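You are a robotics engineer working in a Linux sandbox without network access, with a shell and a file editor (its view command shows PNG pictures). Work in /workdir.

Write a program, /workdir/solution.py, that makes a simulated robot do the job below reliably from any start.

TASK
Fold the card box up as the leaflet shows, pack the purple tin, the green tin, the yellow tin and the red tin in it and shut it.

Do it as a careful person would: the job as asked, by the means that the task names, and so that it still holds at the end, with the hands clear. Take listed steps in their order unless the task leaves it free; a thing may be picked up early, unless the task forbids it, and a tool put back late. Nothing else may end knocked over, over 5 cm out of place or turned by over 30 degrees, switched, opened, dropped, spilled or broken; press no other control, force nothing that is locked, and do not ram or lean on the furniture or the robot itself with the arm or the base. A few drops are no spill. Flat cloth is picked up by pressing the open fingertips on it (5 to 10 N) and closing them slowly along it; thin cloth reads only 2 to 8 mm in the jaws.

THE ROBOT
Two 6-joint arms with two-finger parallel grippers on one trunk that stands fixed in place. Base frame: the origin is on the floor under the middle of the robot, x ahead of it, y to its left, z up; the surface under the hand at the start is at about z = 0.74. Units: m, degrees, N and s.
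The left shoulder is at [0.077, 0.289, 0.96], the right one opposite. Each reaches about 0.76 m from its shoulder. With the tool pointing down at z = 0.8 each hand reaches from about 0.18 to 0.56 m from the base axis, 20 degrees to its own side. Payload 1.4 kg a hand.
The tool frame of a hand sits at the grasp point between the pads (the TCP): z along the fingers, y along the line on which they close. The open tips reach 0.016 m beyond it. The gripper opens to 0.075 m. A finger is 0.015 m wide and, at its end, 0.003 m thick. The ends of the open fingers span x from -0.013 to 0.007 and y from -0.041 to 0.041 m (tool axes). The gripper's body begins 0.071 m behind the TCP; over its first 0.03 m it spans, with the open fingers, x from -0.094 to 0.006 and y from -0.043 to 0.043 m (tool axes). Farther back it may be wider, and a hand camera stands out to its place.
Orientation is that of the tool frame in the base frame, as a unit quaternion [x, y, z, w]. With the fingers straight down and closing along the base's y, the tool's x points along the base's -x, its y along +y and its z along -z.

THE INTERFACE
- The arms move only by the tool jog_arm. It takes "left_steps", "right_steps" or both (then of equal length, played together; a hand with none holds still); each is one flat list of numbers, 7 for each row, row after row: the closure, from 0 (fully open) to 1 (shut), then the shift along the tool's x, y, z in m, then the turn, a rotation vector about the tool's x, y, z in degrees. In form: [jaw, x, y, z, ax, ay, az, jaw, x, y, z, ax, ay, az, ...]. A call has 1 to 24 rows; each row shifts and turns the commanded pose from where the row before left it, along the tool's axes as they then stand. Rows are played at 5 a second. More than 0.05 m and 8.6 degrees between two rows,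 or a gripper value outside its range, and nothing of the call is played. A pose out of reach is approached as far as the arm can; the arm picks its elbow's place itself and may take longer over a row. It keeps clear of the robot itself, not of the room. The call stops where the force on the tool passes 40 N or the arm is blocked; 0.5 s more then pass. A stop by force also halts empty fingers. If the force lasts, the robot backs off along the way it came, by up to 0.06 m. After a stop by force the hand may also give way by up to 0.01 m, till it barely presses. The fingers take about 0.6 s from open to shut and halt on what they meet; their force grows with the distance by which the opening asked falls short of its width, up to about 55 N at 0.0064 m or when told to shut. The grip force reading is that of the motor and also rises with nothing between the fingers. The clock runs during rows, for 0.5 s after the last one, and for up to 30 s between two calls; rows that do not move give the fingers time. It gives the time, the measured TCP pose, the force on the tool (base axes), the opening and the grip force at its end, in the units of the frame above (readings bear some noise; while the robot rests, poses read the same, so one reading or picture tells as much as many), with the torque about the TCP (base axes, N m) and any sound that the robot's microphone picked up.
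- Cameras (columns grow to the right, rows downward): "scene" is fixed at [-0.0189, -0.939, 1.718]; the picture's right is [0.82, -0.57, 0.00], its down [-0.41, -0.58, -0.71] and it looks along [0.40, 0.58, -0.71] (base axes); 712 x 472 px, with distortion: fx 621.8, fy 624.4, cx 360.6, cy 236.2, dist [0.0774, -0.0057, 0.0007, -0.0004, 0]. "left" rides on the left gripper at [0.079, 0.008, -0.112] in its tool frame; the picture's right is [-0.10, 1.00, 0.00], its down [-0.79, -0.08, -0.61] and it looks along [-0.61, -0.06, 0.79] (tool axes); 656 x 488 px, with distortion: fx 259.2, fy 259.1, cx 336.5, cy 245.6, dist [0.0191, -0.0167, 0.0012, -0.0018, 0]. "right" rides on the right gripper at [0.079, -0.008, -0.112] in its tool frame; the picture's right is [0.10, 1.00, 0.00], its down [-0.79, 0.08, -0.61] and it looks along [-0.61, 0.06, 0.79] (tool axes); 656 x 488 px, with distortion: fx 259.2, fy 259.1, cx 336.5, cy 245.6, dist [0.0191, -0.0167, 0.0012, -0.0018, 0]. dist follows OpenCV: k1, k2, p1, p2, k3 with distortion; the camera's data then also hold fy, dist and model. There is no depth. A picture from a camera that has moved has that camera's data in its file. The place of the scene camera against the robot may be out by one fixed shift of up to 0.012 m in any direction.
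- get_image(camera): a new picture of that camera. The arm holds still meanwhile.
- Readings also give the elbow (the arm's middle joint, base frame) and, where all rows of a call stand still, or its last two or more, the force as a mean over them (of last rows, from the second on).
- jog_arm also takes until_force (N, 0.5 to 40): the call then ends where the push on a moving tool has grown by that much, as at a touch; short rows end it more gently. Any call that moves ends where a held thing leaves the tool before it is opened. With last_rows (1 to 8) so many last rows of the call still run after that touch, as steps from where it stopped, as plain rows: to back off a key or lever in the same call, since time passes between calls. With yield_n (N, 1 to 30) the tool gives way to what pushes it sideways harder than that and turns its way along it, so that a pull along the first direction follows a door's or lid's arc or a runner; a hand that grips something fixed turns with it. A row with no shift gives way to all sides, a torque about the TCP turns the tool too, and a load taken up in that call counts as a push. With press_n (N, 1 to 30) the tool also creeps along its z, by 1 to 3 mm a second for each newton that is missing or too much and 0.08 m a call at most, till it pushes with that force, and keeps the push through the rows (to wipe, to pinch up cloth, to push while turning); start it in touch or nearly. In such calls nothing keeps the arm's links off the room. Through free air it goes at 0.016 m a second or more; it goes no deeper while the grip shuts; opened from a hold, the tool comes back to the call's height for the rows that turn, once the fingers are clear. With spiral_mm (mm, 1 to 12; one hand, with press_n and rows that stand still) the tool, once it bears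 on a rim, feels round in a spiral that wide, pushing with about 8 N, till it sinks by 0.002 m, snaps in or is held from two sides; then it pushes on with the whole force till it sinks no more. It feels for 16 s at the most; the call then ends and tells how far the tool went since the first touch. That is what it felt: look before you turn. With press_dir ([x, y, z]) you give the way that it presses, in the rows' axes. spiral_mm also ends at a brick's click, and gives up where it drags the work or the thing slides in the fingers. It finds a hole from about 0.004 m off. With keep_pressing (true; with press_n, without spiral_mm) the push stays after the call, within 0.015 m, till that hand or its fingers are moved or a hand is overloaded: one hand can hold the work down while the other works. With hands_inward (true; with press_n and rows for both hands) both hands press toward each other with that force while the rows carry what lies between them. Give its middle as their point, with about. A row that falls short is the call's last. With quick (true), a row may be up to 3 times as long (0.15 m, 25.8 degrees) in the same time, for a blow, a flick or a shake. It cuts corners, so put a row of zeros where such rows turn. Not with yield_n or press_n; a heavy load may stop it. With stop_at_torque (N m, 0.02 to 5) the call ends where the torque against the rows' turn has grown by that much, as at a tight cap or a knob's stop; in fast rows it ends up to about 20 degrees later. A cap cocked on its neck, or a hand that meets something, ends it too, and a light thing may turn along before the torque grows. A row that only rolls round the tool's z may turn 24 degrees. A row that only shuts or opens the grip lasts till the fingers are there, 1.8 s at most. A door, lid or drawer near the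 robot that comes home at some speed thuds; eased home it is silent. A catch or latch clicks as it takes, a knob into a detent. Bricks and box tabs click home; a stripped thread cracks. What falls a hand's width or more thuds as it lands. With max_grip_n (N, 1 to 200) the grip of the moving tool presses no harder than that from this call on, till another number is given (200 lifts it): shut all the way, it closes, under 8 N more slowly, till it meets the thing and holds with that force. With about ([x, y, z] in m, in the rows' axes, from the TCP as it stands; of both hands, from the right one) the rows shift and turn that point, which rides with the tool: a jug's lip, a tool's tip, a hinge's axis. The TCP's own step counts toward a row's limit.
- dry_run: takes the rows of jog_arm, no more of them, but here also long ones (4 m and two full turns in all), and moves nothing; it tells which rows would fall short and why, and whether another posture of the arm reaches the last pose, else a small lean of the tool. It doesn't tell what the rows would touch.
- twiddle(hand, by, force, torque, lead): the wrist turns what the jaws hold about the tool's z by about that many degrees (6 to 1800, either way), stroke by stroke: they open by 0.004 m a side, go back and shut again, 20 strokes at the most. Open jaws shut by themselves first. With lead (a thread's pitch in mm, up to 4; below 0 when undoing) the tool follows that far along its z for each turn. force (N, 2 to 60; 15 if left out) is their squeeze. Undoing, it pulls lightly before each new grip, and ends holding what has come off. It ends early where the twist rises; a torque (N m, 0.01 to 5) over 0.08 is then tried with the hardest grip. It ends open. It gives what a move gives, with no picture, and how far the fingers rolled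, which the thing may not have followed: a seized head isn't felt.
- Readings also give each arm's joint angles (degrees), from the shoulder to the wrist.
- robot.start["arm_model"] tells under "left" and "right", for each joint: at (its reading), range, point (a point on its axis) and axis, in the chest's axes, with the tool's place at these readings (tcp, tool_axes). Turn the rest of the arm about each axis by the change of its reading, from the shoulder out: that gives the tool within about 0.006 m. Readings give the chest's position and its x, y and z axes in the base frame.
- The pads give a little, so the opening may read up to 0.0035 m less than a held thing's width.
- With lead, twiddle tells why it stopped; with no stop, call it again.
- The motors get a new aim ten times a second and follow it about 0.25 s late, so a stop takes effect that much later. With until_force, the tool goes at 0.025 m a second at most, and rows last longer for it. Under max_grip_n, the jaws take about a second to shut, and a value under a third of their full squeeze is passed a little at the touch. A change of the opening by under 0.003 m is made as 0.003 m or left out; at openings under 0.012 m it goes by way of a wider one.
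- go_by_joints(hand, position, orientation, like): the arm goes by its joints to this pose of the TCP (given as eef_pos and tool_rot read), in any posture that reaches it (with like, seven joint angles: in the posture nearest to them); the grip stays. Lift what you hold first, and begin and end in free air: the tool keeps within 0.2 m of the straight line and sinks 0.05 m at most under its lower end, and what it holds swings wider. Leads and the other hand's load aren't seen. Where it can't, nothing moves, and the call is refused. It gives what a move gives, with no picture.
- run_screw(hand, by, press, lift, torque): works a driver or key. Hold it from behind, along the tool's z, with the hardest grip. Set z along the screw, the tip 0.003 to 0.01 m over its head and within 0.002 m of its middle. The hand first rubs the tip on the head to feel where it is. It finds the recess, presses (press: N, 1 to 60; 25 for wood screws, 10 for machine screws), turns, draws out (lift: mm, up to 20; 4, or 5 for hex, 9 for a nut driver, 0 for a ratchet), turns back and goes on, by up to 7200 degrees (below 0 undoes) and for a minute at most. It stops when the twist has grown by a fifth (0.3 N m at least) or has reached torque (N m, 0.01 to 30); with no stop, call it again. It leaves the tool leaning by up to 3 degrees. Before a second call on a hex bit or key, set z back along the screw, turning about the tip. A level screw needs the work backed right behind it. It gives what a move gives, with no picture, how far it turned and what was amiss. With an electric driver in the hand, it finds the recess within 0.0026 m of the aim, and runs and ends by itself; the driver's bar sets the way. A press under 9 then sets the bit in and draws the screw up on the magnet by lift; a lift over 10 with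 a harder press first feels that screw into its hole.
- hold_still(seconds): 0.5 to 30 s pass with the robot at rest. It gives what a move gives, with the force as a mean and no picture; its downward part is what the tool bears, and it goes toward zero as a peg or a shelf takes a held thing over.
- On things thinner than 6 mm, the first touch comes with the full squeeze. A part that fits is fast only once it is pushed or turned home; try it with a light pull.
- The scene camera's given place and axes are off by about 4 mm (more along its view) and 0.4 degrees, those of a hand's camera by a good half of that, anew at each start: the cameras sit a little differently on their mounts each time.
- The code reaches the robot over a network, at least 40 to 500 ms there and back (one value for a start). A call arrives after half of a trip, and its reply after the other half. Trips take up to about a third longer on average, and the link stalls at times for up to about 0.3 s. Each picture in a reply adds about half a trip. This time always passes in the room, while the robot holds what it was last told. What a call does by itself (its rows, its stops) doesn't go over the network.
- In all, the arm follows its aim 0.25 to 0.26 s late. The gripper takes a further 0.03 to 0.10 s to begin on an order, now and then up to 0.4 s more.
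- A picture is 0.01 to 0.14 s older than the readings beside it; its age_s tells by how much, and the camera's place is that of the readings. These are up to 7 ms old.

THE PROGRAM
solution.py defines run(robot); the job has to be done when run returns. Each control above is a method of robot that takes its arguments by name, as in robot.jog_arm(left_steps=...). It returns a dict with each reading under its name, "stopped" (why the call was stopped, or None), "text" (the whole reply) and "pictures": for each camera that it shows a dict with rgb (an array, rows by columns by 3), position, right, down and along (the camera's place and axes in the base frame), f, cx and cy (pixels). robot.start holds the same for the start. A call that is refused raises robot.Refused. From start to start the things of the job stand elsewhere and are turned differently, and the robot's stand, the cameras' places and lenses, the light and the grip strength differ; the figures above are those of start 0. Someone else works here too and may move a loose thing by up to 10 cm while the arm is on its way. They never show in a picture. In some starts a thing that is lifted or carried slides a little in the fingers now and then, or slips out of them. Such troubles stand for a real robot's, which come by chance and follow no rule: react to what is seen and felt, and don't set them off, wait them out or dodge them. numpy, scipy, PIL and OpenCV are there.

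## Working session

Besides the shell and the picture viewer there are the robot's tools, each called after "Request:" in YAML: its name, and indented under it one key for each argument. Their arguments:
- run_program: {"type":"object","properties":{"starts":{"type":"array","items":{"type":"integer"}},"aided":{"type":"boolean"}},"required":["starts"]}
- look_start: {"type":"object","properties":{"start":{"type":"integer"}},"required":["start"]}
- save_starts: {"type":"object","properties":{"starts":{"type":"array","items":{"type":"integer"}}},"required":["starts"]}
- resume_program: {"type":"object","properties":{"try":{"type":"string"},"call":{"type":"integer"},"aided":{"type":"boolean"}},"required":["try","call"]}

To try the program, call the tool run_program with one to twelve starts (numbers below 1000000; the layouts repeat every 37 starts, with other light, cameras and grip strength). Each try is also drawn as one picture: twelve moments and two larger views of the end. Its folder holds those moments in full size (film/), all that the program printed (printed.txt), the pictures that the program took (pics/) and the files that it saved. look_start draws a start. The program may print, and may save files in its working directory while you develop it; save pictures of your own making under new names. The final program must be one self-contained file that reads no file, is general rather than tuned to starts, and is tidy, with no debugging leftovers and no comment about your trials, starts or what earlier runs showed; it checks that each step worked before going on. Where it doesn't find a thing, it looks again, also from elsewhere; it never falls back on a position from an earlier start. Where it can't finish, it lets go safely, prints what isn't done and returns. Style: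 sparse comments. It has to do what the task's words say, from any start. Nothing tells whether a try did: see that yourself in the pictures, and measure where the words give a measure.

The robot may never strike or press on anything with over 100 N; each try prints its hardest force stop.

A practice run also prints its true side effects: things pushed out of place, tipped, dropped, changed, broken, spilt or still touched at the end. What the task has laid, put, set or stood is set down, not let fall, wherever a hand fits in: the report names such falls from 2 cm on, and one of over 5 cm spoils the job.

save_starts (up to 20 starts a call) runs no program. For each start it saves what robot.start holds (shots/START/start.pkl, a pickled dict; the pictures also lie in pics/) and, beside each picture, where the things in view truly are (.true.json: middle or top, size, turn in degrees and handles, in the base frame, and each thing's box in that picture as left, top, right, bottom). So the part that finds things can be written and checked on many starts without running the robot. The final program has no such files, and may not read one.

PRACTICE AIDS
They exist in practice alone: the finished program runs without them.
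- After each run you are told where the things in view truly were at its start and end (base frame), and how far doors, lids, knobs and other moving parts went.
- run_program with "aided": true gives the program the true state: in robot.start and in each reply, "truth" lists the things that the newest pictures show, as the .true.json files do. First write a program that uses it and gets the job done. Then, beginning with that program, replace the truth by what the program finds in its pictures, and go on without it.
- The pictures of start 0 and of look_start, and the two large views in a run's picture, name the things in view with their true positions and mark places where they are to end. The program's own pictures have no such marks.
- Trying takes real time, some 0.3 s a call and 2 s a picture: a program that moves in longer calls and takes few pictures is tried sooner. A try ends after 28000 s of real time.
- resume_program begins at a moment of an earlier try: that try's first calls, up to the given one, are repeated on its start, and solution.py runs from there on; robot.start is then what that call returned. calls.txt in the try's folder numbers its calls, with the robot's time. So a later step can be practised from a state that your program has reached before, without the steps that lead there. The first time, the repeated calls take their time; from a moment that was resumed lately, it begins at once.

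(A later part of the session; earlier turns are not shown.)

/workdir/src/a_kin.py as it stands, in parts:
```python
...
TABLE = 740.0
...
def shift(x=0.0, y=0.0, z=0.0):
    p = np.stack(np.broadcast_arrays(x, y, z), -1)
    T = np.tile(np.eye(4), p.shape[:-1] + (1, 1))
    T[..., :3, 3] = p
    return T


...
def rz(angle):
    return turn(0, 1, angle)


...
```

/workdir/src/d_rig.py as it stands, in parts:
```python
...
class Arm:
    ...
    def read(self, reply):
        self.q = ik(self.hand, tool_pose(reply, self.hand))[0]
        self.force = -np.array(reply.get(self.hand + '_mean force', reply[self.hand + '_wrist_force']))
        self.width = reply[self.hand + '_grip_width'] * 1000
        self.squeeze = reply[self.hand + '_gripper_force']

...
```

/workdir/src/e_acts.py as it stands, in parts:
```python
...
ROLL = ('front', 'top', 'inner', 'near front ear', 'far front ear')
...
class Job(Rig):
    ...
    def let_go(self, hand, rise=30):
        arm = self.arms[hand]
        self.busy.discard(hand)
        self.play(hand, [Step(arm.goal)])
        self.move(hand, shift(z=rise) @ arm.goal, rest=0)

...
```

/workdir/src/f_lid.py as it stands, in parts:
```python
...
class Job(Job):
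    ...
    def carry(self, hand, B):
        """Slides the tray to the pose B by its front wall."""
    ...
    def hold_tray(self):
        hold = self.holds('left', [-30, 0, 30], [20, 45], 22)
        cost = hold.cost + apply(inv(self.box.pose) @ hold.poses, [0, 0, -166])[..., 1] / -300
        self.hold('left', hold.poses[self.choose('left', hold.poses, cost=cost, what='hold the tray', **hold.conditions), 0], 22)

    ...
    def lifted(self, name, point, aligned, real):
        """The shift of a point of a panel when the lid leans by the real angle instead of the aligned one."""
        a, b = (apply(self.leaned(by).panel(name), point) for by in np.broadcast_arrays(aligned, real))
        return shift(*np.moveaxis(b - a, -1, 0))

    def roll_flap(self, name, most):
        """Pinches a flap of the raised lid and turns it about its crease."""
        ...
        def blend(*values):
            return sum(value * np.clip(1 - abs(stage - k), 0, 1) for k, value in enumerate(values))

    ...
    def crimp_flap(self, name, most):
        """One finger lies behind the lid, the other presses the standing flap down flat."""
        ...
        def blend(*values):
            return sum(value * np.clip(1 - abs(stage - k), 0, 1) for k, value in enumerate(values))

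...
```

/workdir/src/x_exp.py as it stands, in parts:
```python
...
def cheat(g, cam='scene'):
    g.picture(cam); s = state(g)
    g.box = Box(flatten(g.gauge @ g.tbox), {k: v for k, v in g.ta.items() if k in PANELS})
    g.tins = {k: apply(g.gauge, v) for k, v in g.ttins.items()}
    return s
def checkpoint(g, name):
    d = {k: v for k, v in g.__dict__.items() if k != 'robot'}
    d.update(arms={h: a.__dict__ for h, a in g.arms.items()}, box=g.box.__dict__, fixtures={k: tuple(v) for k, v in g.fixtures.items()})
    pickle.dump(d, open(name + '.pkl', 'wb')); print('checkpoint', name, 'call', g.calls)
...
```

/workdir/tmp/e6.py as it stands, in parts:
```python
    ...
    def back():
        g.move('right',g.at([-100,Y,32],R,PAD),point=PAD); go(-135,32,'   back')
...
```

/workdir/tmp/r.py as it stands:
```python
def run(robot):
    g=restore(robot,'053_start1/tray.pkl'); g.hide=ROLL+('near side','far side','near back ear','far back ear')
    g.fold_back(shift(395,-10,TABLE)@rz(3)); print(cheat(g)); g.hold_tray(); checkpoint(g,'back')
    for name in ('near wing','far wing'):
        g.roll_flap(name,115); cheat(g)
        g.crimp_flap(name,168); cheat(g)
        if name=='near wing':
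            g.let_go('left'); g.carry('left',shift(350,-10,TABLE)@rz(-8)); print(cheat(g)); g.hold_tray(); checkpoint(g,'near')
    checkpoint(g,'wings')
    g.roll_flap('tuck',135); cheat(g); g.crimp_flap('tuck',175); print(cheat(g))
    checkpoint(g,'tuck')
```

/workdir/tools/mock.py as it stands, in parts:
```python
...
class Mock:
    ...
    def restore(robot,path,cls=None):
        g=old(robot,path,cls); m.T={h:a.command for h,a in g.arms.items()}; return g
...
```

```bash
cd /workdir && cat src/f_lid.py src/x_exp.py src/c_see.py; cat tools/mock.py tools/mk.sh
```

```text
def pinch(cant, facing):
    """In a flap's frame: the jaws on its faces, the tips toward the crease and turned by cant along it."""
    return rz(cant) @ ry(90) @ rz(90 * facing) @ DOWN


def pad(facing, gape, x=0.0):
    """The tip of the finger that lies on a flap's outer face, in the tool's frame."""
    return np.stack(np.broadcast_arrays(x, -facing * gape / 2, 16.0), -1)


LID = ('back', 'lid', 'tuck', 'near wing', 'far wing')


class Job(Job):
    def fold_back(self, B):
        """Takes the tray by a side, slides it to the pose B and tips it over its back crease while the table keeps the lid flat."""
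        hand, arm = 'right', self.arms['right']
        G = B @ CREASES['back']
        angles = np.r_[0, np.linspace(0, 91, 14)]
        trays = np.concatenate([[self.box.pose], G @ ry(angles[1:]) @ inv(G) @ B])
        s, v, facing, cant = grid([-1, 1], [-50, -25, 0, 25, 50], [-90, 90], np.arange(5, 56, 5))
        grip = placed(shift(s * WALL, v, 27) @ rx(-cant) @ rz(facing) @ DOWN, TIP)
        key = [0, 1, 5, 8, 11, 14]
        box = Box(trays[key], self.box.angles | {'back': angles[key]})
        i = self.choose(hand, trays[key] @ grip, 20, abs(cant - 30) / 100 + abs(v) / 150, 'fold the back wall', box=box, touch=('near side', 'far side'))
        print('  s', s[i], 'v', v[i], 'facing', facing[i], 'cant', cant[i])
        poses = trays @ grip[i, 0]
        heel = (inv(poses[1]) @ G)[:3, 3]
        self.go(hand, shift(z=45) @ poses[0], 36)
        self.move(hand, poses[0])
        self.play(hand, [Step(poses[0], 0)] * 6, max_grip_n=40)
        self.move(hand, shift(z=2) @ poses[1], pace=12, rest=2)
        self.box.pose = B
        self.picture('scene'); print('  w', arm.width, arm.squeeze, state(self))
        steps = [Step(T, 0, np.array([0, 0, -4.0 * min(1, a / 10)]), heel) for a, T in zip(angles[1:], poses[1:])]
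        self.play(hand, steps[:7] + steps[6:7])
        self.picture('scene'); print('  half', arm.force.round(), state(self))
        self.play(hand, steps[7:] + steps[-1:] * 3)
        self.picture('scene'); print('  top', arm.force.round(), state(self))
        self.play(hand, steps[::-1] + steps[:1] * 2)
        self.play(hand, [Step(poses[1], 30)] * 4, max_grip_n=200)
        self.let_go(hand, 50)
        self.box.angles['back'] = 46

    def carry(self, hand, B):
        """Slides the tray to the pose B by its front wall."""
        trays = np.array([self.box.pose, B])
        v, facing, cant = grid([-45, -20, 0, 20, 45], [0, 180], np.arange(-30, 46, 7.5))
        poses = trays @ placed(shift(v, 83.3, 30) @ ry(-cant) @ rz(facing) @ DOWN, TIP)
        poses = poses[self.choose(hand, poses, 25, abs(cant) / 100 + abs(v) / 150, 'slide the tray', box=Box(trays, self.box.angles), touch=ROLL)]
        self.go(hand, shift(z=45) @ poses[0], 40)
        self.move(hand, poses[0])
        self.play(hand, [Step(poses[0], 0)] * 6, max_grip_n=20)
        self.move(hand, poses[1], pace=12, rest=2)
        self.box.pose = B
        self.play(hand, [Step(poses[1], 35)] * 4, max_grip_n=200)
        self.let_go(hand, 45)

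    def hold_tray(self):
        hold = self.holds('left', [-30, 0, 30], [20, 45], 22)
        cost = hold.cost + apply(inv(self.box.pose) @ hold.poses, [0, 0, -166])[..., 1] / -300
        self.hold('left', hold.poses[self.choose('left', hold.poses, cost=cost, what='hold the tray', **hold.conditions), 0], 22)

    def leaned(self, by):
        """The box with its lid pushed forward by an angle."""
        back = np.minimum(self.box.angles['back'] + 0.57 * by, 90)
        return self.box.but({'back': back, 'lid': self.box.angles['lid'] + self.box.angles['back'] + by - back})

    def work_flap(self, name, what, poses, gape, box, cost, key, touch):
        """Picks the best of the ways; a way starts in free air."""
        gape = np.broadcast_to(gape, poses.shape[:2])
        i = self.choose('right', poses[:, key], gape[:, key], cost, f'{what} the {name}', box=box.pick((slice(None), key)), touch=touch)
        self.go('right', poses[i, 0], gape[i, 0])
        return i, [Step(T, w) for T, w in zip(poses[i], gape[i])]

    def lifted(self, name, point, aligned, real):
        """The shift of a point of a panel when the lid leans by the real angle instead of the aligned one."""
        a, b = (apply(self.leaned(by).panel(name), point) for by in np.broadcast_arrays(aligned, real))
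        return shift(*np.moveaxis(b - a, -1, 0))

    def roll_flap(self, name, most):
        """Pinches a flap of the raised lid and turns it about its crease."""
        hand, arm, rest, now = 'right', self.arms['right'], 0, self.box.angles[name]
        e, after = -1 if name == 'far wing' else 1, 0.58 * (most - 11)
        if name == 'tuck':
            first, last, cant, facing, v = grid([5, 18, 30], [-38, -28, -18, -8], np.arange(-45, 46, 15), [-1, 1], [-40, 0, 40])
            depth, leave, edge = 17 + abs(cant) / 8, 0, [0, -344, 0]
        else:
            first, last, cant, v = grid([4, 12, 20, 30, 40], [-10, 2, 14, 26, 38], e * np.array([47, 56, 64, 65, 75, 85]), [e * 27])
            facing = np.where(abs(cant) < 64.5, e, -e)
            depth, leave, edge = 27, np.maximum(last, 0), [0, -344, 0]
        stage = np.r_[0, 0.5, 1, 1.5, 2, 2.3, 2.6, 3, 3.5, np.linspace(4, 5, 19), np.linspace(5, 6, 8)[1:], 7, 7.5, 8]

        def blend(*values):
            return sum(value * np.clip(1 - abs(stage - k), 0, 1) for k, value in enumerate(values))

        back = blend(first, first, first, first, first, last, leave, leave, leave)
        real = blend(0, 0, first, first, first, last, leave, leave, 0)
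        flap = blend(now, now, now, now, now, most, after, after, after)
        gape, off = blend(60, 60, 50, 20, 3, 3, 3, 36, 36), blend(22, 22, 0, 0, 0, 0, 0, 16, 16)
        catch, out = blend(1, 1, 1, 0, 0, 0, 0, 0, 0) * (name != 'tuck'), blend(55, 0, 0, 0, 0, 0, 0, 0, 55)
        F = self.leaned(back).crease(name) @ ry(-flap) @ shift(depth - 62 * catch, v + e * 54 * catch, -CARD / 2 - off)
        poses = self.lifted('tuck', edge, back, np.where(stage < 3, real, back)) @ placed(F @ pinch(cant, facing), pad(facing, gape)) @ shift(z=-out)
        key = [0, 2, 4, 9, 13, 17, 21, 24, 27, 34, 37]
        cost = abs(first - 20) / 200 + abs(last - first) / 200 + (abs(cant) / 100 + abs(v) / 200 if name == 'tuck' else 0)
        i, steps = self.work_flap(name, 'turn', poses, gape, self.leaned(real).but({name: flap}), cost, key, (name, 'lid', 'tuck'))
        print('  first', first[i], 'last', last[i], 'cant', cant[i], facing[i], v[i])

        def log(tag):
            self.picture(hand); print('  ', tag, 'w%.1f f%.0f' % (arm.width, arm.squeeze), arm.force.round(), state(self))

        self.play(hand, steps[:3] + steps[2:3]); log('in')
        self.play(hand, steps[3:8] + steps[7:8]); log('deep')
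        self.play(hand, steps[8:10] + [steps[9]._replace(width=0)] * 4, max_grip_n=25); log('pinched')
        steps[9:35] = [step._replace(width=0) for step in steps[9:35]]
        self.play(hand, steps[10:19] + steps[18:19]); log('half')
        self.play(hand, steps[19:28] + steps[27:28] * 5); log('most')
        self.play(hand, steps[28:35])
        self.play(hand, steps[35:36] * 3 + steps[36:] + steps[-1:], max_grip_n=200); log('out')
        self.box.angles[name] = after

    def crimp_flap(self, name, most):
        """One finger lies behind the lid, the other presses the standing flap down flat."""
        hand, arm, rest, now = 'right', self.arms['right'], 0, self.box.angles[name]
        e, after = -1 if name == 'far wing' else 1, 0.6 * (most - 11)
        if name == 'tuck':
            first, cant, facing, v = grid([5, 15, 25, 35], [-20, -10, 0, 10, 20], [-1, 1], [-25, 0, 25])
            x, edge = 0, [0, -301, 0]
        else:
            first, cant, v = grid([4, 12, 20, 30, 40], e * np.array([40, 48, 70, 78, 86]), [e * 28])
            facing = np.where(abs(cant) < 50, e, -e)
            x, edge = np.where(abs(cant) < 50, -8, 7), [0, -344, 0]
        stage = np.r_[0, 0.5, 1, 1.5, 2, 2.5, np.linspace(3, 4, 15), 4.3, 4.6, 5, 5.5, 6]

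        def blend(*values):
            return sum(value * np.clip(1 - abs(stage - k), 0, 1) for k, value in enumerate(values))

        flap = blend(now, now, now, now, most, after, after)
        rim = np.minimum(blend(now, now, now, now, most, 125, 125), 140)
        u, z = 43 * cos(rim), 43 * sin(flap) + CARD / 2 + CARD / 2 * abs(cos(flap))
        lean = np.maximum(atan(u + 20, z) - np.degrees(np.arcsin(10 / np.hypot(u + 20, z))), 0) * (stage < 4)
        span = (z + 10 * sin(lean)) / cos(lean)
        gape = np.minimum(span + blend(GAPE, GAPE, GAPE, 12, 0, 20, 20) * ((stage <= 3) | (stage > 4)), GAPE)
        off, deep = blend(15, 15, 0, 0, 0, 6, 6), 50 * (name != 'tuck')
        G = self.leaned(first).crease(name) @ shift(u - blend(1, 1, 1, 0, 0, 0, 0) * deep * 0.4, v + e * deep * blend(1.8, 1, 1, 0, 0, 0, 2.2), z - CARD / 2) @ ry(lean) @ shift(-10, 0, -span - off)
        real = blend(0, 0, first, first, first, first, 0)
        poses = self.lifted('tuck' if deep else 'lid', edge, first, real) @ placed(G @ pinch(cant, facing), pad(facing, gape, x))
        poses = poses @ shift(z=-blend(55, 0, 0, 0, 0, 0, 65) * (deep == 0))
        key = [0, 2, 4, 6, 10, 14, 20, 23, 25]
        cost = (first - rest) / 100 + (abs(cant) / 50 + abs(v) / 200 if name == 'tuck' else np.minimum(abs(abs(cant) - 78), abs(abs(cant) - 48)) / 50)
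        i, steps = self.work_flap(name, 'press down', poses, gape, self.leaned(real).but({name: flap}), cost, key, (name, 'lid', 'tuck'))
        print('  first', first[i], 'cant', cant[i], facing[i], v[i])

        def log(tag):
            self.picture(hand); print('  ', tag, 'w%.1f f%.0f' % (arm.width, arm.squeeze), arm.force.round(), state(self))

        self.play(hand, steps[:3] + steps[2:3]); log('in')
        self.play(hand, steps[3:7] + steps[6:7]); log('deep')
        self.play(hand, steps[7:12] + steps[11:12]); log('%.0f' % flap[11])
        self.play(hand, steps[12:16] + steps[15:16]); log('%.0f' % flap[15])
        self.play(hand, steps[16:21] + steps[20:21] * 5); log('most')
        self.play(hand, steps[21:] + steps[-1:]); log('out')
        self.box.angles[name] = after


import pickle, os, time
NAMES = {'card box ' + k: v for k, v in {'front wall': 'front', 'wall top': 'top', 'inner wall': 'inner', 'back wall': 'back', 'lid': 'lid', 'tuck flap': 'tuck'}.items()}
for _a, _b in (('right', 'near'), ('left', 'far')):
    for _c, _d in (('side', 'side'), ('front ear', 'front ear'), ('back ear', 'back ear'), ('lid wing', 'wing')):
        NAMES[f'card box {_a} {_c}'] = f'{_b} {_d}'
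def _note(g, reply):
    g.truth = reply.get('truth') or []
    if not hasattr(g, 'ta'): g.ta = {}; g.tbox = None; g.ttins = {}
    g.fresh = set()
    for t in g.truth:
        n = t['name']
        if 'now' in t:
            k = NAMES.get(n, 'tuck' if 'flap' in n else n); g.ta[k] = t['now']; g.fresh.add(k)
        elif n.endswith(' tin'): g.ttins[n] = np.array(t['centre']) * 1000 - [0, 0, 10]
        elif n == 'card box':
            c = np.array(t['centre']) * 1000; yaw = t['yaw'] - 180; num = den = 0
            for u in g.truth:
                k = NAMES.get(u['name'])
                if k in PANELS and PANELS[k].parent == 'base':
                    m = PANELS[k].hinge; d = np.array(u['pivot'][:2]) * 1000 - c[:2]
                    num += m[0] * d[1] - m[1] * d[0]; den += m[0] * d[0] + m[1] * d[1]
            if den > 10000 and t['tilt'] < 3: yaw = (atan(num, den) + ((yaw + 180) % 360 - 180)) / 2
            g.tbox = shift(c[0], c[1], TABLE) @ rz(yaw); g.ttilt = t['tilt']; g.tz = c[2]
Rig.note = _note
def state(g):
    D = inv(g.box.pose) @ g.gauge @ g.tbox; hide = getattr(g, 'hide', ())
    D = inv(g.box.pose) @ g.gauge @ g.tbox
    return 'box d(%.0f %.0f %.1f) t%s ' % (D[0, 3], D[1, 3], atan(D[1, 0], D[0, 0]), g.ttilt) + ' '.join(
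        '%s%s%.0f' % (''.join(w[0] for w in k.split()) if ' ' in k else k, '=' if k in g.fresh else '~', v) for k, v in g.ta.items() if abs(v) > 0.7 and k not in hide and (k in g.fresh or abs(v) > 10))
def cheat(g, cam='scene'):
    g.picture(cam); s = state(g)
    g.box = Box(flatten(g.gauge @ g.tbox), {k: v for k, v in g.ta.items() if k in PANELS})
    g.tins = {k: apply(g.gauge, v) for k, v in g.ttins.items()}
    return s
def checkpoint(g, name):
    d = {k: v for k, v in g.__dict__.items() if k != 'robot'}
    d.update(arms={h: a.__dict__ for h, a in g.arms.items()}, box=g.box.__dict__, fixtures={k: tuple(v) for k, v in g.fixtures.items()})
    pickle.dump(d, open(name + '.pkl', 'wb')); print('checkpoint', name, 'call', g.calls)
def restore(robot, path, cls=None):
    d = pickle.load(open('/workdir/runs/' + path, 'rb')); cls = cls or Job
    g = cls.__new__(cls); g.__dict__.update(d); g.robot = robot
    for h in HANDS:
        a = Arm.__new__(Arm); a.__dict__.update(d['arms'][h]); g.arms[h] = a
    g.__dict__.setdefault('busy', set()); g.__dict__.setdefault('laden', set())
    g.box = Box(**d['box']); g.fixtures = {k: Solid(*v) for k, v in d['fixtures'].items()} | FIXTURES
    g.fixtures.setdefault('rack', Solid(shift(372, -68 - 405 - 200, 1000), np.array([600, 200, 500]), 0))
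    return g
def leaflet(x, y, yaw=-3):
    return Solid(shift(x, y, TABLE) @ rz(yaw) @ ry(20) @ shift(40, 0, 140), np.array([40, 210, 141]), 0)
def begin(robot, cls=None):
    g = (cls or Job)(robot); g.note(robot.start); g.gauge = np.eye(4); g.box = Box(g.tbox); cheat(g)
    g.fixtures['leaflet'] = leaflet(g.box.pose[0, 3] + 175, g.box.pose[1, 3])
    g.fixtures['rack'] = Solid(shift(372, g.box.pose[1, 3] - 405 - 200, 1000), np.array([600, 200, 500]), 0)
    for h in ('right', 'left'):
        g.park(OTHER[h]); s = -SIDE[h]
        for p, R in (([0, -20 * s, 170], ori(0, 10, 30 * s)), ([0, -20 * s, 120], ori(70 * s, 25, 70 * s)), ([-20, -30 * s, 60], ori(100 * s, 10, 0)),
                     ([0, -10 * s, 70], ori(40 * s, 35, 90 * s)), ([20, -40 * s, 140], ori(-10 * s, 25, 0)), ([10, -60 * s, 60], ori(-50 * s, 15, 60 * s))):
            g.go(h, g.box.pose @ shift(*p) @ R @ shift(*-TIP)); f = g.survey(h)
    g.gauge = g.box.pose @ inv(g.tbox)
    print('gauge', untwist(inv(g.tbox) @ g.box.pose).round(1), [a.cal[:6].round(1) for a in g.arms.values()], [a.sag.round(2) for a in g.arms.values()])
    return g
def local(g, h):
    a = g.arms[h]; f = fit_flat(g.picture(h), inv(a.camera(a.links)) @ g.box.pose)
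    return (a.camera(a.links) @ f[0], f[1]) if f else (None, 0)
def why(g, hand, poses, width, force=None, point=TIP, box=None, touch=(), top=2, ease=0):
    arm = g.arms[hand]; q, slack = arm.solve(poses); pushed = q if force is None else arm.loaded(q, force, point)
    parts = {'j%d' % (j + 1): np.minimum(np.minimum(q, pushed) - LOWEST, HIGHEST - np.maximum(q, pushed))[..., j] / 8 for j in range(6)}
    parts['reach'] = np.minimum(slack, np.minimum(q, pushed)[..., 2] - FORE_BEND - 12) / 10
    c = arm.balls(q, np.broadcast_to(width, slack.shape)); need = np.minimum(0.2 * FROM_TIP, 20)
    for name, solid in (g.fixtures | {n: tin_solid(p) for n, p in g.tins.items()} | (box or g.box).solids()).items():
        gap = distance(solid, c) - RADII
        parts[name] = (np.where(ON_FINGER, np.inf, gap / need) if name in touch else np.where(FROM_TIP > 15, gap / need, np.inf) if name == 'table' else gap / (need + 4)).min(-1)
    parts['trunk'] = (distance(BOARD, balls(hand, pushed, np.broadcast_to(width, slack.shape))) - RADII - 7).min(-1) / 12
    tot = np.min([v.min(-1) for v in parts.values()], 0)
    for i in np.argsort(-tot)[:top]:
        print('  why', hand, i, ' '.join('%s[%d]=%.2f' % (k, v[i].argmin(), v[i].min()) for k, v in sorted(parts.items(), key=lambda kv: kv[1][i].min())[:3]))
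_rate = Rig.rate
def _rate2(g, hand, poses, width, **k):
    s = _rate(g, hand, poses, width, **k)
    if s.max() < getattr(g, 'explain', 0.3) and len(s) > 2: why(g, hand, poses, width, **k)
    return s
Rig.rate = _rate2


HALF_OUTLINE = [(0, 194.5), (31, 194.5), (32, 197.3), (63, 197.3), (64, 194.5), (80.5, 194.5), (83, 139), (88, 139), None,
                (89.5, 143.4), (125.5, 143.4), (135.7, 124), (135.7, 83.8), (137.7, 83.8), (137.7, -83.8), (135.7, -83.8),
                (135.7, -124), (125.5, -143.4), (89.5, -143.4), None, (83, -144.5), (93, -149), (104, -159), (113, -170),
                (120, -183), (124.3, -191), (124.3, -279.5), (83, -294), None, (76, -302), (65, -344.5), (0, -344.5)]

def samples(line, step=4.0):
    P, N = [], []
    for a, b in zip(line[:-1], line[1:]):
        if a is None or b is None: continue
        a, b = np.array(a, float), np.array(b, float); L = np.linalg.norm(b - a)
        n = int(L / step)
        for i in range(n):
            p = a + (b - a) * (i + 0.5) / n; t = (b - a) / L
            for m in (1, -1):
                P.append([m * p[0], p[1], 3.0]); N.append([-m * t[1], t[0], 0])
    return np.array(P), np.array(N)
RIM, RIM_N = samples(HALF_OUTLINE)

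def project(p, X):
    z = np.maximum(X[..., 2], 1)
    x, y = X[..., 0] / z, X[..., 1] / z
    k1, k2, p1, p2, k3 = p['dist']
    r2 = np.minimum(x * x + y * y, 3.0)
    g = 1 + r2 * (k1 + r2 * (k2 + r2 * k3))
    u = x * g + 2 * p1 * x * y + p2 * (r2 + 2 * x * x)
    v = y * g + p1 * (r2 + 2 * y * y) + 2 * p2 * x * y
    return np.stack([p['f'] * u + p['cx'], p['fy'] * v + p['cy']], -1)

def sample(im, uv):
    uv = uv.astype(np.float32)
    s = uv.shape[:-1]
    uv = uv.reshape(s[0], -1, 2)
    return cv2.remap(im, uv[..., 0], uv[..., 1], cv2.INTER_LINEAR, borderMode=cv2.BORDER_CONSTANT, borderValue=np.nan).reshape(s)

def fit_flat(p, V, mask=None, ranges=(30, 20, 12, 8, 5, 3, 3)):
    rgb = p['rgb'].astype(np.float32)
    sm = cv2.GaussianBlur(rgb, (0, 0), 0.8)
    F = np.log(sm[..., 0] + 8) - np.log(sm[..., 2] + 8)
    g = project(p, apply(V, np.array([[x, y, 3] for x in np.linspace(-80, 80, 9) for y in np.linspace(-280, 160, 20)])))
    lum = sm.sum(2)
    f = sample(F, g); l = sample(lum, g); ok = np.isfinite(f) & (l > 0.6 * np.nanpercentile(l, 80))
    card = np.median(f[ok])
    Cs = np.exp(-((F - card) / 0.22) ** 2).astype(np.float32)
    dark = cv2.dilate((lum < 0.42 * np.median(l[ok])).astype(np.uint8), np.ones((1, 1)))
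    dark = cv2.dilate(cv2.morphologyEx(dark, cv2.MORPH_OPEN, np.ones((7, 7))), np.ones((7, 7)))
    if mask is not None: dark |= mask
    Cs[dark > 0] = np.nan
    rel = sm[..., 0] - sm[..., 2] * np.exp(card - 0.5)
    rel = (rel / np.median(sample(rel, g)[ok])).astype(np.float32); rel[dark > 0] = np.nan
    V0 = V.copy()
    for R in ranges:
        X = apply(V, RIM); uv = project(p, X)
        t = project(p, apply(V, RIM + np.cross(RIM_N, [0, 0, 1]))) - uv
        n = np.c_[t[:, 1], -t[:, 0]]; n /= np.linalg.norm(n, axis=1)[:, None] + 1e-9
        n *= np.sign(((project(p, apply(V, RIM + RIM_N)) - uv) * n).sum(1))[:, None]
        w = 4 if R > 3 else 2
        s = np.arange(-R - w, R + w + .1, 0.5)
        prof = sample(Cs if R > 3 else rel, uv[:, None] + n[:, None] * s[None, :, None])
        k = 2 * w
        step = sum(prof[:, k - i:len(s) - k - i] - prof[:, k + i:len(s) - k + i] for i in range(1, k + 1)) / k
        step = np.nan_to_num(step, nan=-1)
        j = step.argmax(1); best = step.max(1); d = s[k:-k][j]
        good = (best > 0.35) & (X[:, 2] > 30) & (j > 0) & (j < step.shape[1] - 1)
        if good.sum() < 20: return None
        target = uv + n * d[:, None]
        for it in range(4):
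            X = apply(V, RIM); uv = project(p, X)
            r = ((target - uv) * n).sum(1)
            J = np.stack([((project(p, apply(twist(e * 1e-2), X)) - uv) * n).sum(1) / 1e-2 for e in np.eye(6)], 1)
            W = good / (1 + (r / max(0.7, R / 5)) ** 2) ** 2
            e0 = untwist(V @ inv(V0))
            pr = np.array([1 / 15] * 3 + [1 / 4] * 3) ** 2 * max(1, R / 3) ** 2
            H = J.T @ (J * W[:, None]) + np.diag(pr)
            V = twist(np.linalg.solve(H, J.T @ (W * r) - pr * e0)) @ V
    inl = good & (abs(r) < 1.5)
    return V, inl.sum(), np.sqrt(np.mean(r[inl] ** 2)), np.linalg.inv(H)
"""Kinematic stand-in: python3 tools/mock.py START [ckpt]"""
import sys, os, json, pickle, numpy as np
sys.path.insert(0,'/workdir'); sys.path.insert(0,'/workdir/tools')
import solution as S
from dev import truth
from scipy.spatial.transform import Rotation as Rot
class Mock:
    class Refused(Exception): pass
    def __init__(s,n):
        s.start=pickle.load(open(f'/workdir/shots/{n}/start.pkl','rb')); s.start['truth']=list(truth(n).values())
        s.T={h:S.tool_pose(s.start,h) for h in S.HANDS}; s.w={h:0.075 for h in S.HANDS}; s.rows=0
    def reply(s):
        r=dict(s.start); r['stopped']=None; r['text']=''
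        for h in S.HANDS:
            r[h+'_eef_pos']=(s.T[h][:3,3]/1000).tolist(); r[h+'_tool_rot']=Rot.from_matrix(s.T[h][:3,:3]).as_quat().tolist(); r[h+'_grip_width']=s.w[h]
        return r
    def jog_arm(s,**a):
        for h in S.HANDS:
            R=np.reshape(a.get(h+'_steps',[]),(-1,7)); assert len(R)<=24; s.rows+=len(R)
            for r in R:
                assert 0<=r[0]<=1 and np.linalg.norm(r[1:4])<=0.05 and np.linalg.norm(r[4:])<=8.6,r
                s.T[h]=s.T[h]@S.twist(np.r_[r[1:4]*1000,r[4:]]); s.w[h]=0.075*(1-r[0])
        return s.reply()
    def hold_still(s,seconds): return s.reply()
    def get_image(s,camera): return {'pictures':s.start['pictures'],'truth':s.start['truth']}
if __name__=='__main__':
    os.makedirs('/workdir/tmp/mock',exist_ok=True); os.chdir('/workdir/tmp/mock')
    m=Mock(int(sys.argv[1]) if len(sys.argv)>1 else 1)
    if hasattr(S,'fit_flat'): S.fit_flat=lambda *a,**k: None
    old=S.restore
    def restore(robot,path,cls=None):
        g=old(robot,path,cls); m.T={h:a.command for h,a in g.arms.items()}; return g
    S.restore=restore; S.Rig.land=lambda s,h,p,pt=None:(s.move(h,p),0)[1]
    S.cheat=lambda g,cam='scene':''
    S.run(m); print('rows',m.rows)
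#!/bin/bash
cd /workdir; cat src/[a-w]_*.py src/x_exp.py "$@" > solution.py; python3 -m py_compile solution.py
```

```bash
cd /workdir && ls runs/053_start1 runs/053_start1/film | head -40; ls runs/053_start1/pics | tail -5; ls tmp | head -100
```

```text
runs/053_start1:
calls.txt
film
film.png
pics
printed.txt
solution.py
tray.pkl

runs/053_start1/film:
00_374s.png
01_392s.png
02_392s.png
03_412s.png
04_412s.png
05_433s.png
06_433s.png
07_457s.png
08_457s.png
09_475s.png
10_475s.png
11_475s.png
355_right.png
359_right.json
359_right.png
360_scene.json
360_scene.png
a.png
a1.py
a2.py
a3.py
a4.py
a5.py
e1.py
e10.py
e11.py
e12.py
e2.py
e3.py
e4.py
e5.py
e6.py
e7.py
e8.py
e9.py
fits.pkl
m.png
mock
r.py
stroke.py
top.py
v1.py
```

View /workdir/start0/pics/000_scene.png

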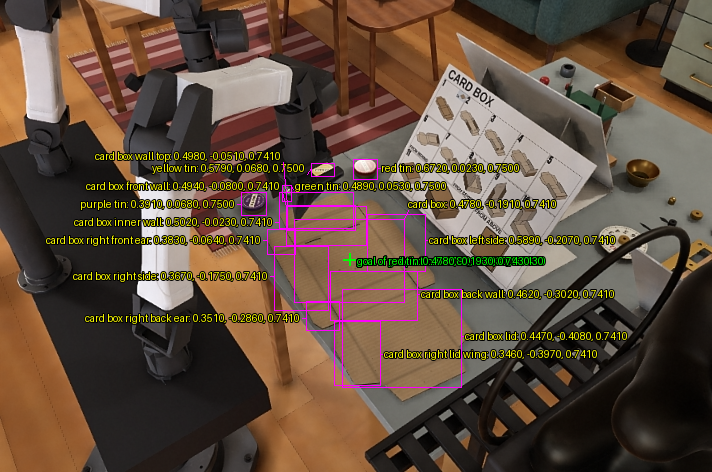

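View /workdir/runs/053_start1/film.png

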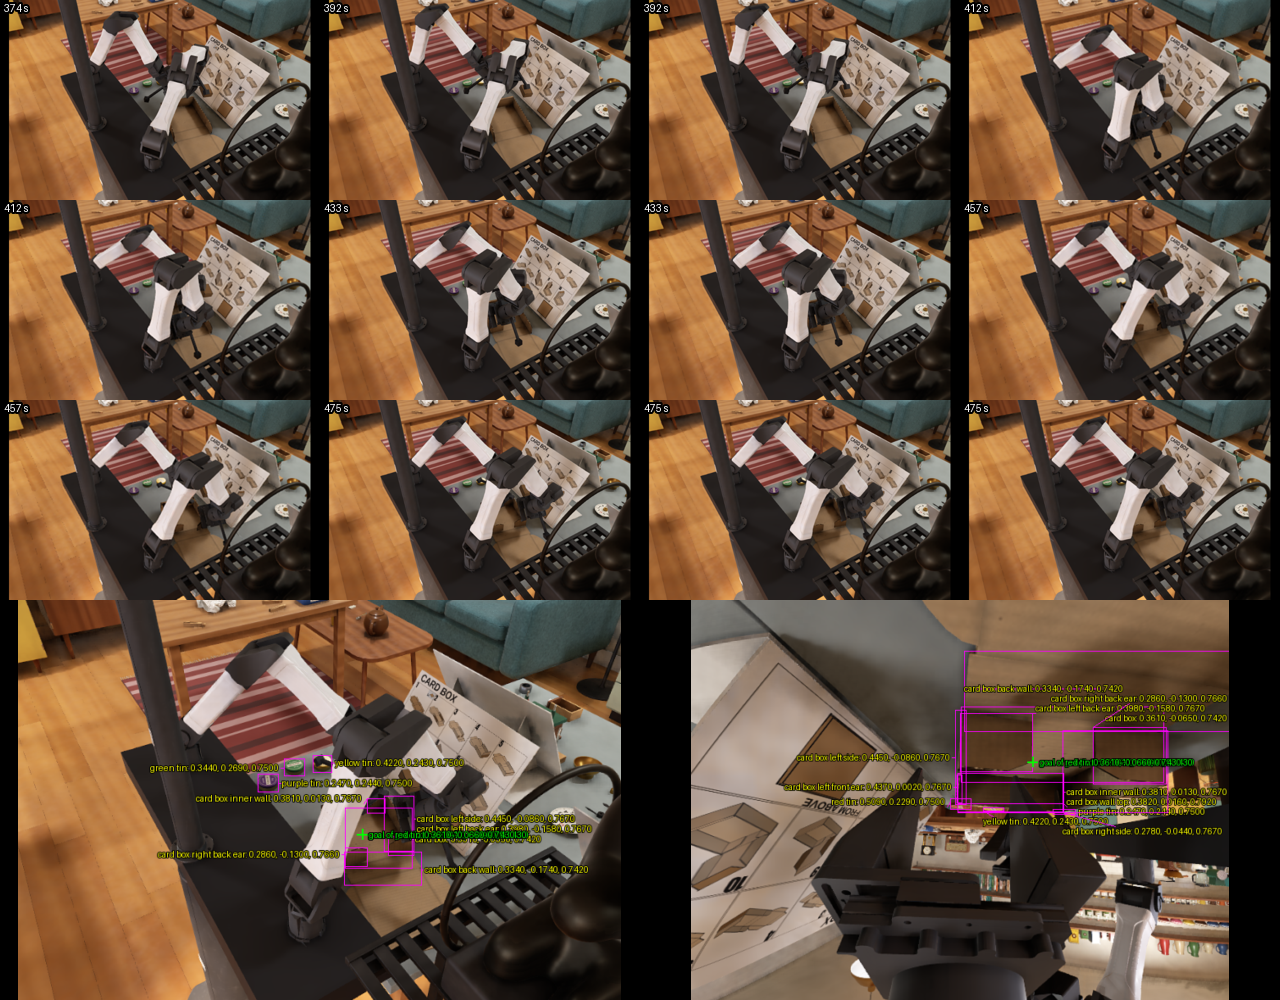

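```bash
cd /workdir && python3 - <<'E'
import re
s=open('src/f_lid.py').read()
s=s.replace("key = [0, 2, 4, 6, 10, 14, 20, 23, 25]","key = [0, 2, 4, 6, 10, 14, 20, 23]")
s=s.replace("real = blend(0, 0, first, first, first, first, 0)\n        poses = self.lifted('tuck' if deep","real = blend(0, 0, first, first, first, first, 0)\n        poses = self.lifted('tuck' if deep")
open('src/f_lid.py','w').write(s)
E
tools/mk.sh tmp/r.py && time python3 tools/mock.py 1
```

```text
  plan fold the back wall right score 0.32 of 0.32
  s [-1] v [0] facing [90] cant [15]
  w 0.0 0.0 box d(-35 -52 -12.7) t0 
  half [0. 0. 0.] box d(-35 -52 -12.7) t0 
  top [0. 0. 0.] box d(-35 -52 -12.7) t0 

  plan hold the tray left score 1.00 of 1.00
  hold left [-24.  59. -20.] tilt 12 [ 0.  0. -0.]
checkpoint back call 330
  plan turn the near wing right score 0.97 of 1.19
  first [20] last [-10] cant [47] [1] [27]
   in w60.0 f0 [0. 0. 0.] box d(-35 -52 -12.7) t0 
   deep w20.0 f0 [0. 0. 0.] box d(-35 -52 -12.7) t0 
   pinched w0.0 f0 [0. 0. 0.] box d(-35 -52 -12.7) t0 
   half w0.0 f0 [0. 0. 0.] box d(-35 -52 -12.7) t0 
   most w0.0 f0 [0. 0. 0.] box d(-35 -52 -12.7) t0 
   out w36.0 f0 [0. 0. 0.] box d(-35 -52 -12.7) t0 
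  why right 15 tuck[7]=0.10 trunk[4]=0.79 board[4]=0.93
  why right 20 tuck[7]=0.10 board[4]=1.14 trunk[4]=1.34
  plan press down the near wing right score 0.10 of 0.10
  first [30] cant [40] [1] [28]
   in w75.0 f0 [0. 0. 0.] box d(-35 -52 -12.7) t0 
   deep w68.3 f0 [0. 0. 0.] box d(-35 -52 -12.7) t0 
   99 w45.1 f0 [0. 0. 0.] box d(-35 -52 -12.7) t0 
   130 w35.6 f0 [0. 0. 0.] box d(-35 -52 -12.7) t0 
   most w11.9 f0 [0. 0. 0.] box d(-35 -52 -12.7) t0 
   out w64.5 f0 [0. 0. 0.] box d(-35 -52 -12.7) t0 
  plan slide the tray left score 1.44 of 1.50

  plan hold the tray left score 1.50 of 1.50
  hold left [-25.  54. -17.] tilt 12 [ 0.  0. -0.]
checkpoint near call 370
  plan turn the far wing right score 0.57 of 0.57
  first [20] last [14] cant [-85] [1] [-27]
   in w60.0 f0 [0. 0. 0.] box d(20 -52 -1.7) t0 
   deep w20.0 f0 [0. 0. 0.] box d(20 -52 -1.7) t0 
   pinched w0.0 f0 [0. 0. 0.] box d(20 -52 -1.7) t0 
   half w0.0 f0 [0. 0. 0.] box d(20 -52 -1.7) t0 
   most w0.0 f0 [0. 0. 0.] box d(20 -52 -1.7) t0 
   out w36.0 f0 [0. 0. 0.] box d(20 -52 -1.7) t0 
  why right 12 tuck[6]=-0.01 j4[0]=0.11 rack[0]=0.54
  why right 17 tuck[6]=-0.01 j4[4]=0.31 lid[7]=1.53Traceback (most recent call last):
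  File "/workdir/tools/mock.py", line 35, in <module>
    S.run(m); print('rows',m.rows)
    ~~~~~^^^
  File "/workdir/solution.py", line 1239, in run
    g.crimp_flap(name,168); cheat(g)
    ~~~~~~~~~~~~^^^^^^^^^^
  File "/workdir/solution.py", line 1137, in crimp_flap
    i, steps = self.work_flap(name, 'press down', poses, gape, self.leaned(real).but({name: flap}), cost, key, (name, 'lid', 'tuck'))
               ~~~~~~~~~~~~~~^^^^^^^^^^^^^^^^^^^^^^^^^^^^^^^^^^^^^^^^^^^^^^^^^^^^^^^^^^^^^^^^^^^^^^^^^^^^^^^^^^^^^^^^^^^^^^^^^^^^^^^^
  File "/workdir/solution.py", line 1058, in work_flap
    i = self.choose('right', poses[:, key], gape[:, key], cost, f'{what} the {name}', box=box.pick((slice(None), key)), touch=touch)
  File "/workdir/solution.py", line 564, in choose
    raise Trouble(f'found no way for the {hand} hand to {what}')
solution.Trouble: found no way for the right hand to press down the far wing

real	0m1.540s
user	0m1.443s
sys	0m0.135s
```

```bash
cd /workdir && sed -i 's/e \* np.array(\[40, 48, 70, 78, 86\]), \[e \* 28\])/e * np.array([40, 48, 70, 78, 86]), [e * 35])/' src/f_lid.py && tools/mk.sh tmp/r.py && python3 tools/mock.py 1 2>&1 | grep -v "^   [a-z0-9]* w"
```

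```text
  plan fold the back wall right score 0.32 of 0.32
  s [-1] v [0] facing [90] cant [15]
  w 0.0 0.0 box d(-35 -52 -12.7) t0 
  half [0. 0. 0.] box d(-35 -52 -12.7) t0 
  top [0. 0. 0.] box d(-35 -52 -12.7) t0 

  plan hold the tray left score 1.00 of 1.00
  hold left [-24.  59. -20.] tilt 12 [ 0.  0. -0.]
checkpoint back call 330
  plan turn the near wing right score 0.97 of 1.19
  first [20] last [-10] cant [47] [1] [27]
  why right 10 tuck[7]=0.23 trunk[4]=0.40 rack[0]=0.71
  why right 15 tuck[7]=0.23 board[4]=1.15 trunk[3]=1.29
  plan press down the near wing right score 0.23 of 0.23
  first [20] cant [40] [1] [35]
  plan slide the tray left score 1.44 of 1.50

  plan hold the tray left score 1.50 of 1.50
  hold left [-25.  54. -17.] tilt 12 [ 0.  0. -0.]
checkpoint near call 370
  plan turn the far wing right score 0.57 of 0.57
  first [20] last [14] cant [-85] [1] [-27]
  why right 17 tuck[7]=0.07 j4[4]=0.13 rack[0]=1.62
  why right 9 tuck[7]=-0.06 rack[0]=0.30 j4[0]=1.84
  plan press down the far wing right score 0.07 of 0.07
  first [30] cant [-70] [1] [-35]
checkpoint wings call 397
  plan turn the tuck right score 0.40 of 0.40
  first [18] last [-38] cant [-30] [1] [40]
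  plan press down the tuck right score 0.79 of 1.34
  first [35] cant [0] [1] [0]

checkpoint tuck call 424
rows 561
```

Request:
resume_program:
  try: "053_start1"
  call: 311
  aided: true

```text
start 1: the program crashed; ended at 545 s after 40 calls; force stops 0; side effects: tin box is still touched; picture: runs/054_start1/film.png
truly, at the start (base frame, m): card box middle [0.372, -0.068, 0.741], turned 170.0 degrees; purple tin middle [0.247, 0.244, 0.75], turned 68.0 degrees; card box inside top [0.372, -0.07, 0.743], turned 170.0 degrees; green tin middle [0.344, 0.269, 0.75], turned -8.0 degrees; yellow tin middle [0.422, 0.243, 0.75], turned -84.0 degrees; red tin middle [0.509, 0.229, 0.75], turned -97.0 degrees; card box right side middle [0.262, -0.049, 0.741], turned to 0.0 degrees (shut 90.0, open 0.0); card box right front ear middle [0.281, 0.061, 0.741], turned to -0.0 degrees (shut 90.0, open 0.0); card box front wall middle [0.392, 0.042, 0.741], turned to -0.0 degrees (shut 90.0, open 0.0); card box wall top middle [0.396, 0.071, 0.741], turned to -0.0 degrees (shut 90.0, open 0.0); card box right back ear middle [0.243, -0.16, 0.741], turned to 0.0 degrees (shut 90.0, open 0.0); card box inner wall middle [0.401, 0.099, 0.741], turned to -0.0 degrees (shut 90.0, open 0.0); card box back wall middle [0.353, -0.179, 0.741], turned to -0.0 degrees (shut 90.0, open 0.0); card box left side middle [0.483, -0.087, 0.741], turned to 0.0 degrees (shut 90.0, open 0.0); card box left front ear middle [0.502, 0.023, 0.741], turned to -0.0 degrees (shut 90.0, open 0.0); card box right lid wing middle [0.234, -0.27, 0.741], turned to 0.0 degrees (shut 90.0, open 0.0)
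truly, at the end (base frame, m): card box middle [0.406, -0.007, 0.741], turned -177.0 degrees; card box inside top [0.406, -0.008, 0.743], turned -177.0 degrees; yellow tin middle [0.422, 0.243, 0.75], turned -84.0 degrees; red tin middle [0.509, 0.229, 0.75], turned -97.0 degrees; card box inner wall middle [0.402, 0.073, 0.767], turned to 86.6 degrees (shut 90.0, open 0.0); card box front wall middle [0.401, 0.08, 0.767], turned to 89.5 degrees (shut 90.0, open 0.0); card box wall top middle [0.401, 0.077, 0.792], turned to 92.5 degrees (shut 90.0, open 0.0); card box right front ear middle [0.345, 0.074, 0.766], turned to 89.6 degrees (shut 90.0, open 0.0); card box left side middle [0.492, -0.002, 0.767], turned to 89.8 degrees (shut 90.0, open 0.0); card box right side middle [0.32, -0.011, 0.767], turned to 91.5 degrees (shut 90.0, open 0.0); card box right lid wing middle [0.325, -0.208, 0.823], turned to 60.6 degrees (shut 90.0, open 0.0); card box left back ear middle [0.468, -0.086, 0.767], turned to 91.4 degrees (shut 90.0, open 0.0); card box right back ear middle [0.353, -0.092, 0.766], turned to 92.4 degrees (shut 90.0, open 0.0); card box back wall middle [0.412, -0.115, 0.754], turned to 29.5 degrees (shut 90.0, open 0.0); card box lid flap middle [0.422, -0.298, 0.855], turned to -1.5 degrees (shut 90.0, open 0.0); card box lid middle [0.417, -0.209, 0.806], turned to -0.5 degrees (shut 90.0, open 0.0)
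truly, parts that move: card box right side turns from 90 (shut) to 0 (open) degrees: 0 at the start, 0 to 91.5 on the way, 91.5 at the end; card box right front ear turns from 90 (shut) to 0 (open) degrees: -0 at the start, -0 to 89.6 on the way, 89.6 at the end; card box front wall turns from 90 (shut) to 0 (open) degrees: -0 at the start, -0 to 89.5 on the way, 89.5 at the end; card box wall top turns from 90 (shut) to 0 (open) degrees: -0 at the start, -0 to 92.7 on the way, 92.5 at the end; card box right back ear turns from 90 (shut) to 0 (open) degrees: 0 at the start, -6 to 163.1 on the way, 92.4 at the end; card box inner wall turns from 90 (shut) to 0 (open) degrees: -0 at the start, -0 to 86.6 on the way, 86.6 at the end; card box back wall turns from 90 (shut) to 0 (open) degrees: -0 at the start, -0.3 to 83.6 on the way, 29.5 at the end; card box left side turns from 90 (shut) to 0 (open) degrees: 0 at the start, 0 to 89.8 on the way, 89.8 at the end
  plan fold the back wall right score 0.32 of 0.32
  s [-1] v [0] facing [90] cant [15]
  w 2.2 36.3 box d(-4 -7 -2.9) t0 
  half [-2. -0. -3.] box d(-9 -45 -1.9) t37 back=37
  top [-0.  1. -9.] box d(4 -95 -2.9) t84 back=84
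box d(2 7 0.2) t0 back=28
  plan hold the tray left score 1.00 of 1.00
  land left -5 F -1.0 -> -8.6 rise 0.7 [ 0.1 -0.1]
  hold left [ 1. 43.  4.] tilt 12 [ -1.   0. -23.]
checkpoint back call 336
  plan turn the near wing right score 0.64 of 0.64
  first [40] last [14] cant [56] [1] [27]
   in w60.3 f0 [ 1. -0. -1.] box d(0 -0 -0.0) t0 back~28 lid=-1
   deep w19.6 f0 [ 0.  1. -1.] box d(0 -0 -0.0) t0 back~28 lid=4
   pinched w2.6 f22 [-2. -0. -2.] box d(0 -0 -0.0) t0 back~28 nw=-1 lid=8
   half w2.6 f22 [ 2.  2. -2.] box d(0 -0 -0.0) t0 back~28 nw=55 lid=9
   most w2.6 f22 [ 4.  1. -1.] box d(0 -0 -0.0) t0 back~28 nw=114 lid=4 tuck=-8
   out w36.6 f0 [ 0. -0.  1.] box d(0 -0 -0.0) t0 back=30 nw=61
  why right 21 rack[0]=-0.47 tuck[7]=0.08 lid[7]=1.59
  why right 20 rack[0]=-0.85 tuck[7]=0.22 trunk[4]=0.58
Traceback (most recent call last):
  File "solution.py", line 1239, in run
    g.crimp_flap(name,168); cheat(g)
    ~~~~~~~~~~~~^^^^^^^^^^
  File "solution.py", line 1137, in crimp_flap
    i, steps = self.work_flap(name, 'press down', poses, gape, self.leaned(real).but({name: flap}), cost, key, (name, 'lid', 'tuck'))
               ~~~~~~~~~~~~~~^^^^^^^^^^^^^^^^^^^^^^^^^^^^^^^^^^^^^^^^^^^^^^^^^^^^^^^^^^^^^^^^^^^^^^^^^^^^^^^^^^^^^^^^^^^^^^^^^^^^^^^^
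  File "solution.py", line 1058, in work_flap
    i = self.choose('right', poses[:, key], gape[:, key], cost, f'{what} the {name}', box=box.pick((slice(None), key)), touch=touch)
  File "solution.py", line 564, in choose
    raise Trouble(f'found no way for the {hand} hand to {what}')
<run_path>.Trouble: found no way for the right hand to press down the near wing
```

```bash
cd /workdir
cat > tmp/r.py <<'E'
def run(robot):
    g=restore(robot,'054_start1/back.pkl'); g.hide=ROLL+('near side','far side','near back ear','far back ear')
    g.let_go('left'); g.carry('left',shift(400,70,TABLE)@rz(3)); print(cheat(g)); g.hold_tray()
    for name in ('near wing','far wing'):
        g.roll_flap(name,115); cheat(g); checkpoint(g,name[:3]+'roll')
        g.crimp_flap(name,168); cheat(g)
        if name=='near wing':
            g.let_go('left'); g.carry('left',shift(350,70,TABLE)@rz(-8)); print(cheat(g)); g.hold_tray(); checkpoint(g,'near')
    checkpoint(g,'wings')
    g.roll_flap('tuck',135); cheat(g); checkpoint(g,'tuckroll'); g.crimp_flap('tuck',175); print(cheat(g))
    checkpoint(g,'tuck')
E
tools/mk.sh tmp/r.py && python3 tools/mock.py 1 2>&1 | grep -v "^   [a-z0-9]* w"
```

```text
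  plan slide the tray left score 1.44 of 1.50

  plan hold the tray left score 1.50 of 1.50
  hold left [-24.  53. -16.] tilt 12 [ 0.  0. -0.]
  plan turn the near wing right score 0.64 of 0.64
  first [30] last [2] cant [56] [1] [27]
checkpoint nearoll call 363
  why right 20 tuck[7]=0.23 trunk[4]=0.59 board[4]=0.95
  why right 21 tuck[7]=0.09 lid[7]=1.59 board[4]=1.68
  plan press down the near wing right score 0.23 of 0.23
  first [40] cant [40] [1] [35]
  plan slide the tray left score 1.44 of 1.50

  plan hold the tray left score 1.50 of 1.50
  hold left [-24.  49. -12.] tilt 12 [ 0.  0. -0.]
checkpoint near call 389
  plan turn the far wing right score 1.31 of 1.31
  first [30] last [26] cant [-75] [1] [-27]
checkpoint farroll call 403
  why right 12 tuck[7]=0.07 rack[0]=0.12 j4[0]=1.12
  why right 22 tuck[7]=0.07 j4[7]=1.20 lid[7]=1.92
  plan press down the far wing right score 0.07 of 0.07
  first [20] cant [-70] [1] [-35]
checkpoint wings call 416
  plan turn the tuck right score 0.98 of 0.98
  first [18] last [-28] cant [0] [1] [-40]
checkpoint tuckroll call 430
  plan press down the tuck right score 1.00 of 1.00
  first [35] cant [-10] [1] [0]

checkpoint tuck call 443
rows 495
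```

```bash
cd /workdir && sed -i 's/key = \[0, 2, 4, 6, 10, 14, 20, 23\]/key = [0, 2, 4, 6, 10, 14, 20]/' src/f_lid.py && tools/mk.sh tmp/r.py && python3 tools/mock.py 1 2>&1 | grep -A1 "plan press"
```

```text
  plan press down the near wing right score 0.26 of 0.43
  first [20] cant [48] [1] [35]
--
  plan press down the far wing right score 0.25 of 0.25
  first [30] cant [-70] [1] [-35]
--
  plan press down the tuck right score 1.00 of 1.00
  first [35] cant [-10] [1] [0]
```

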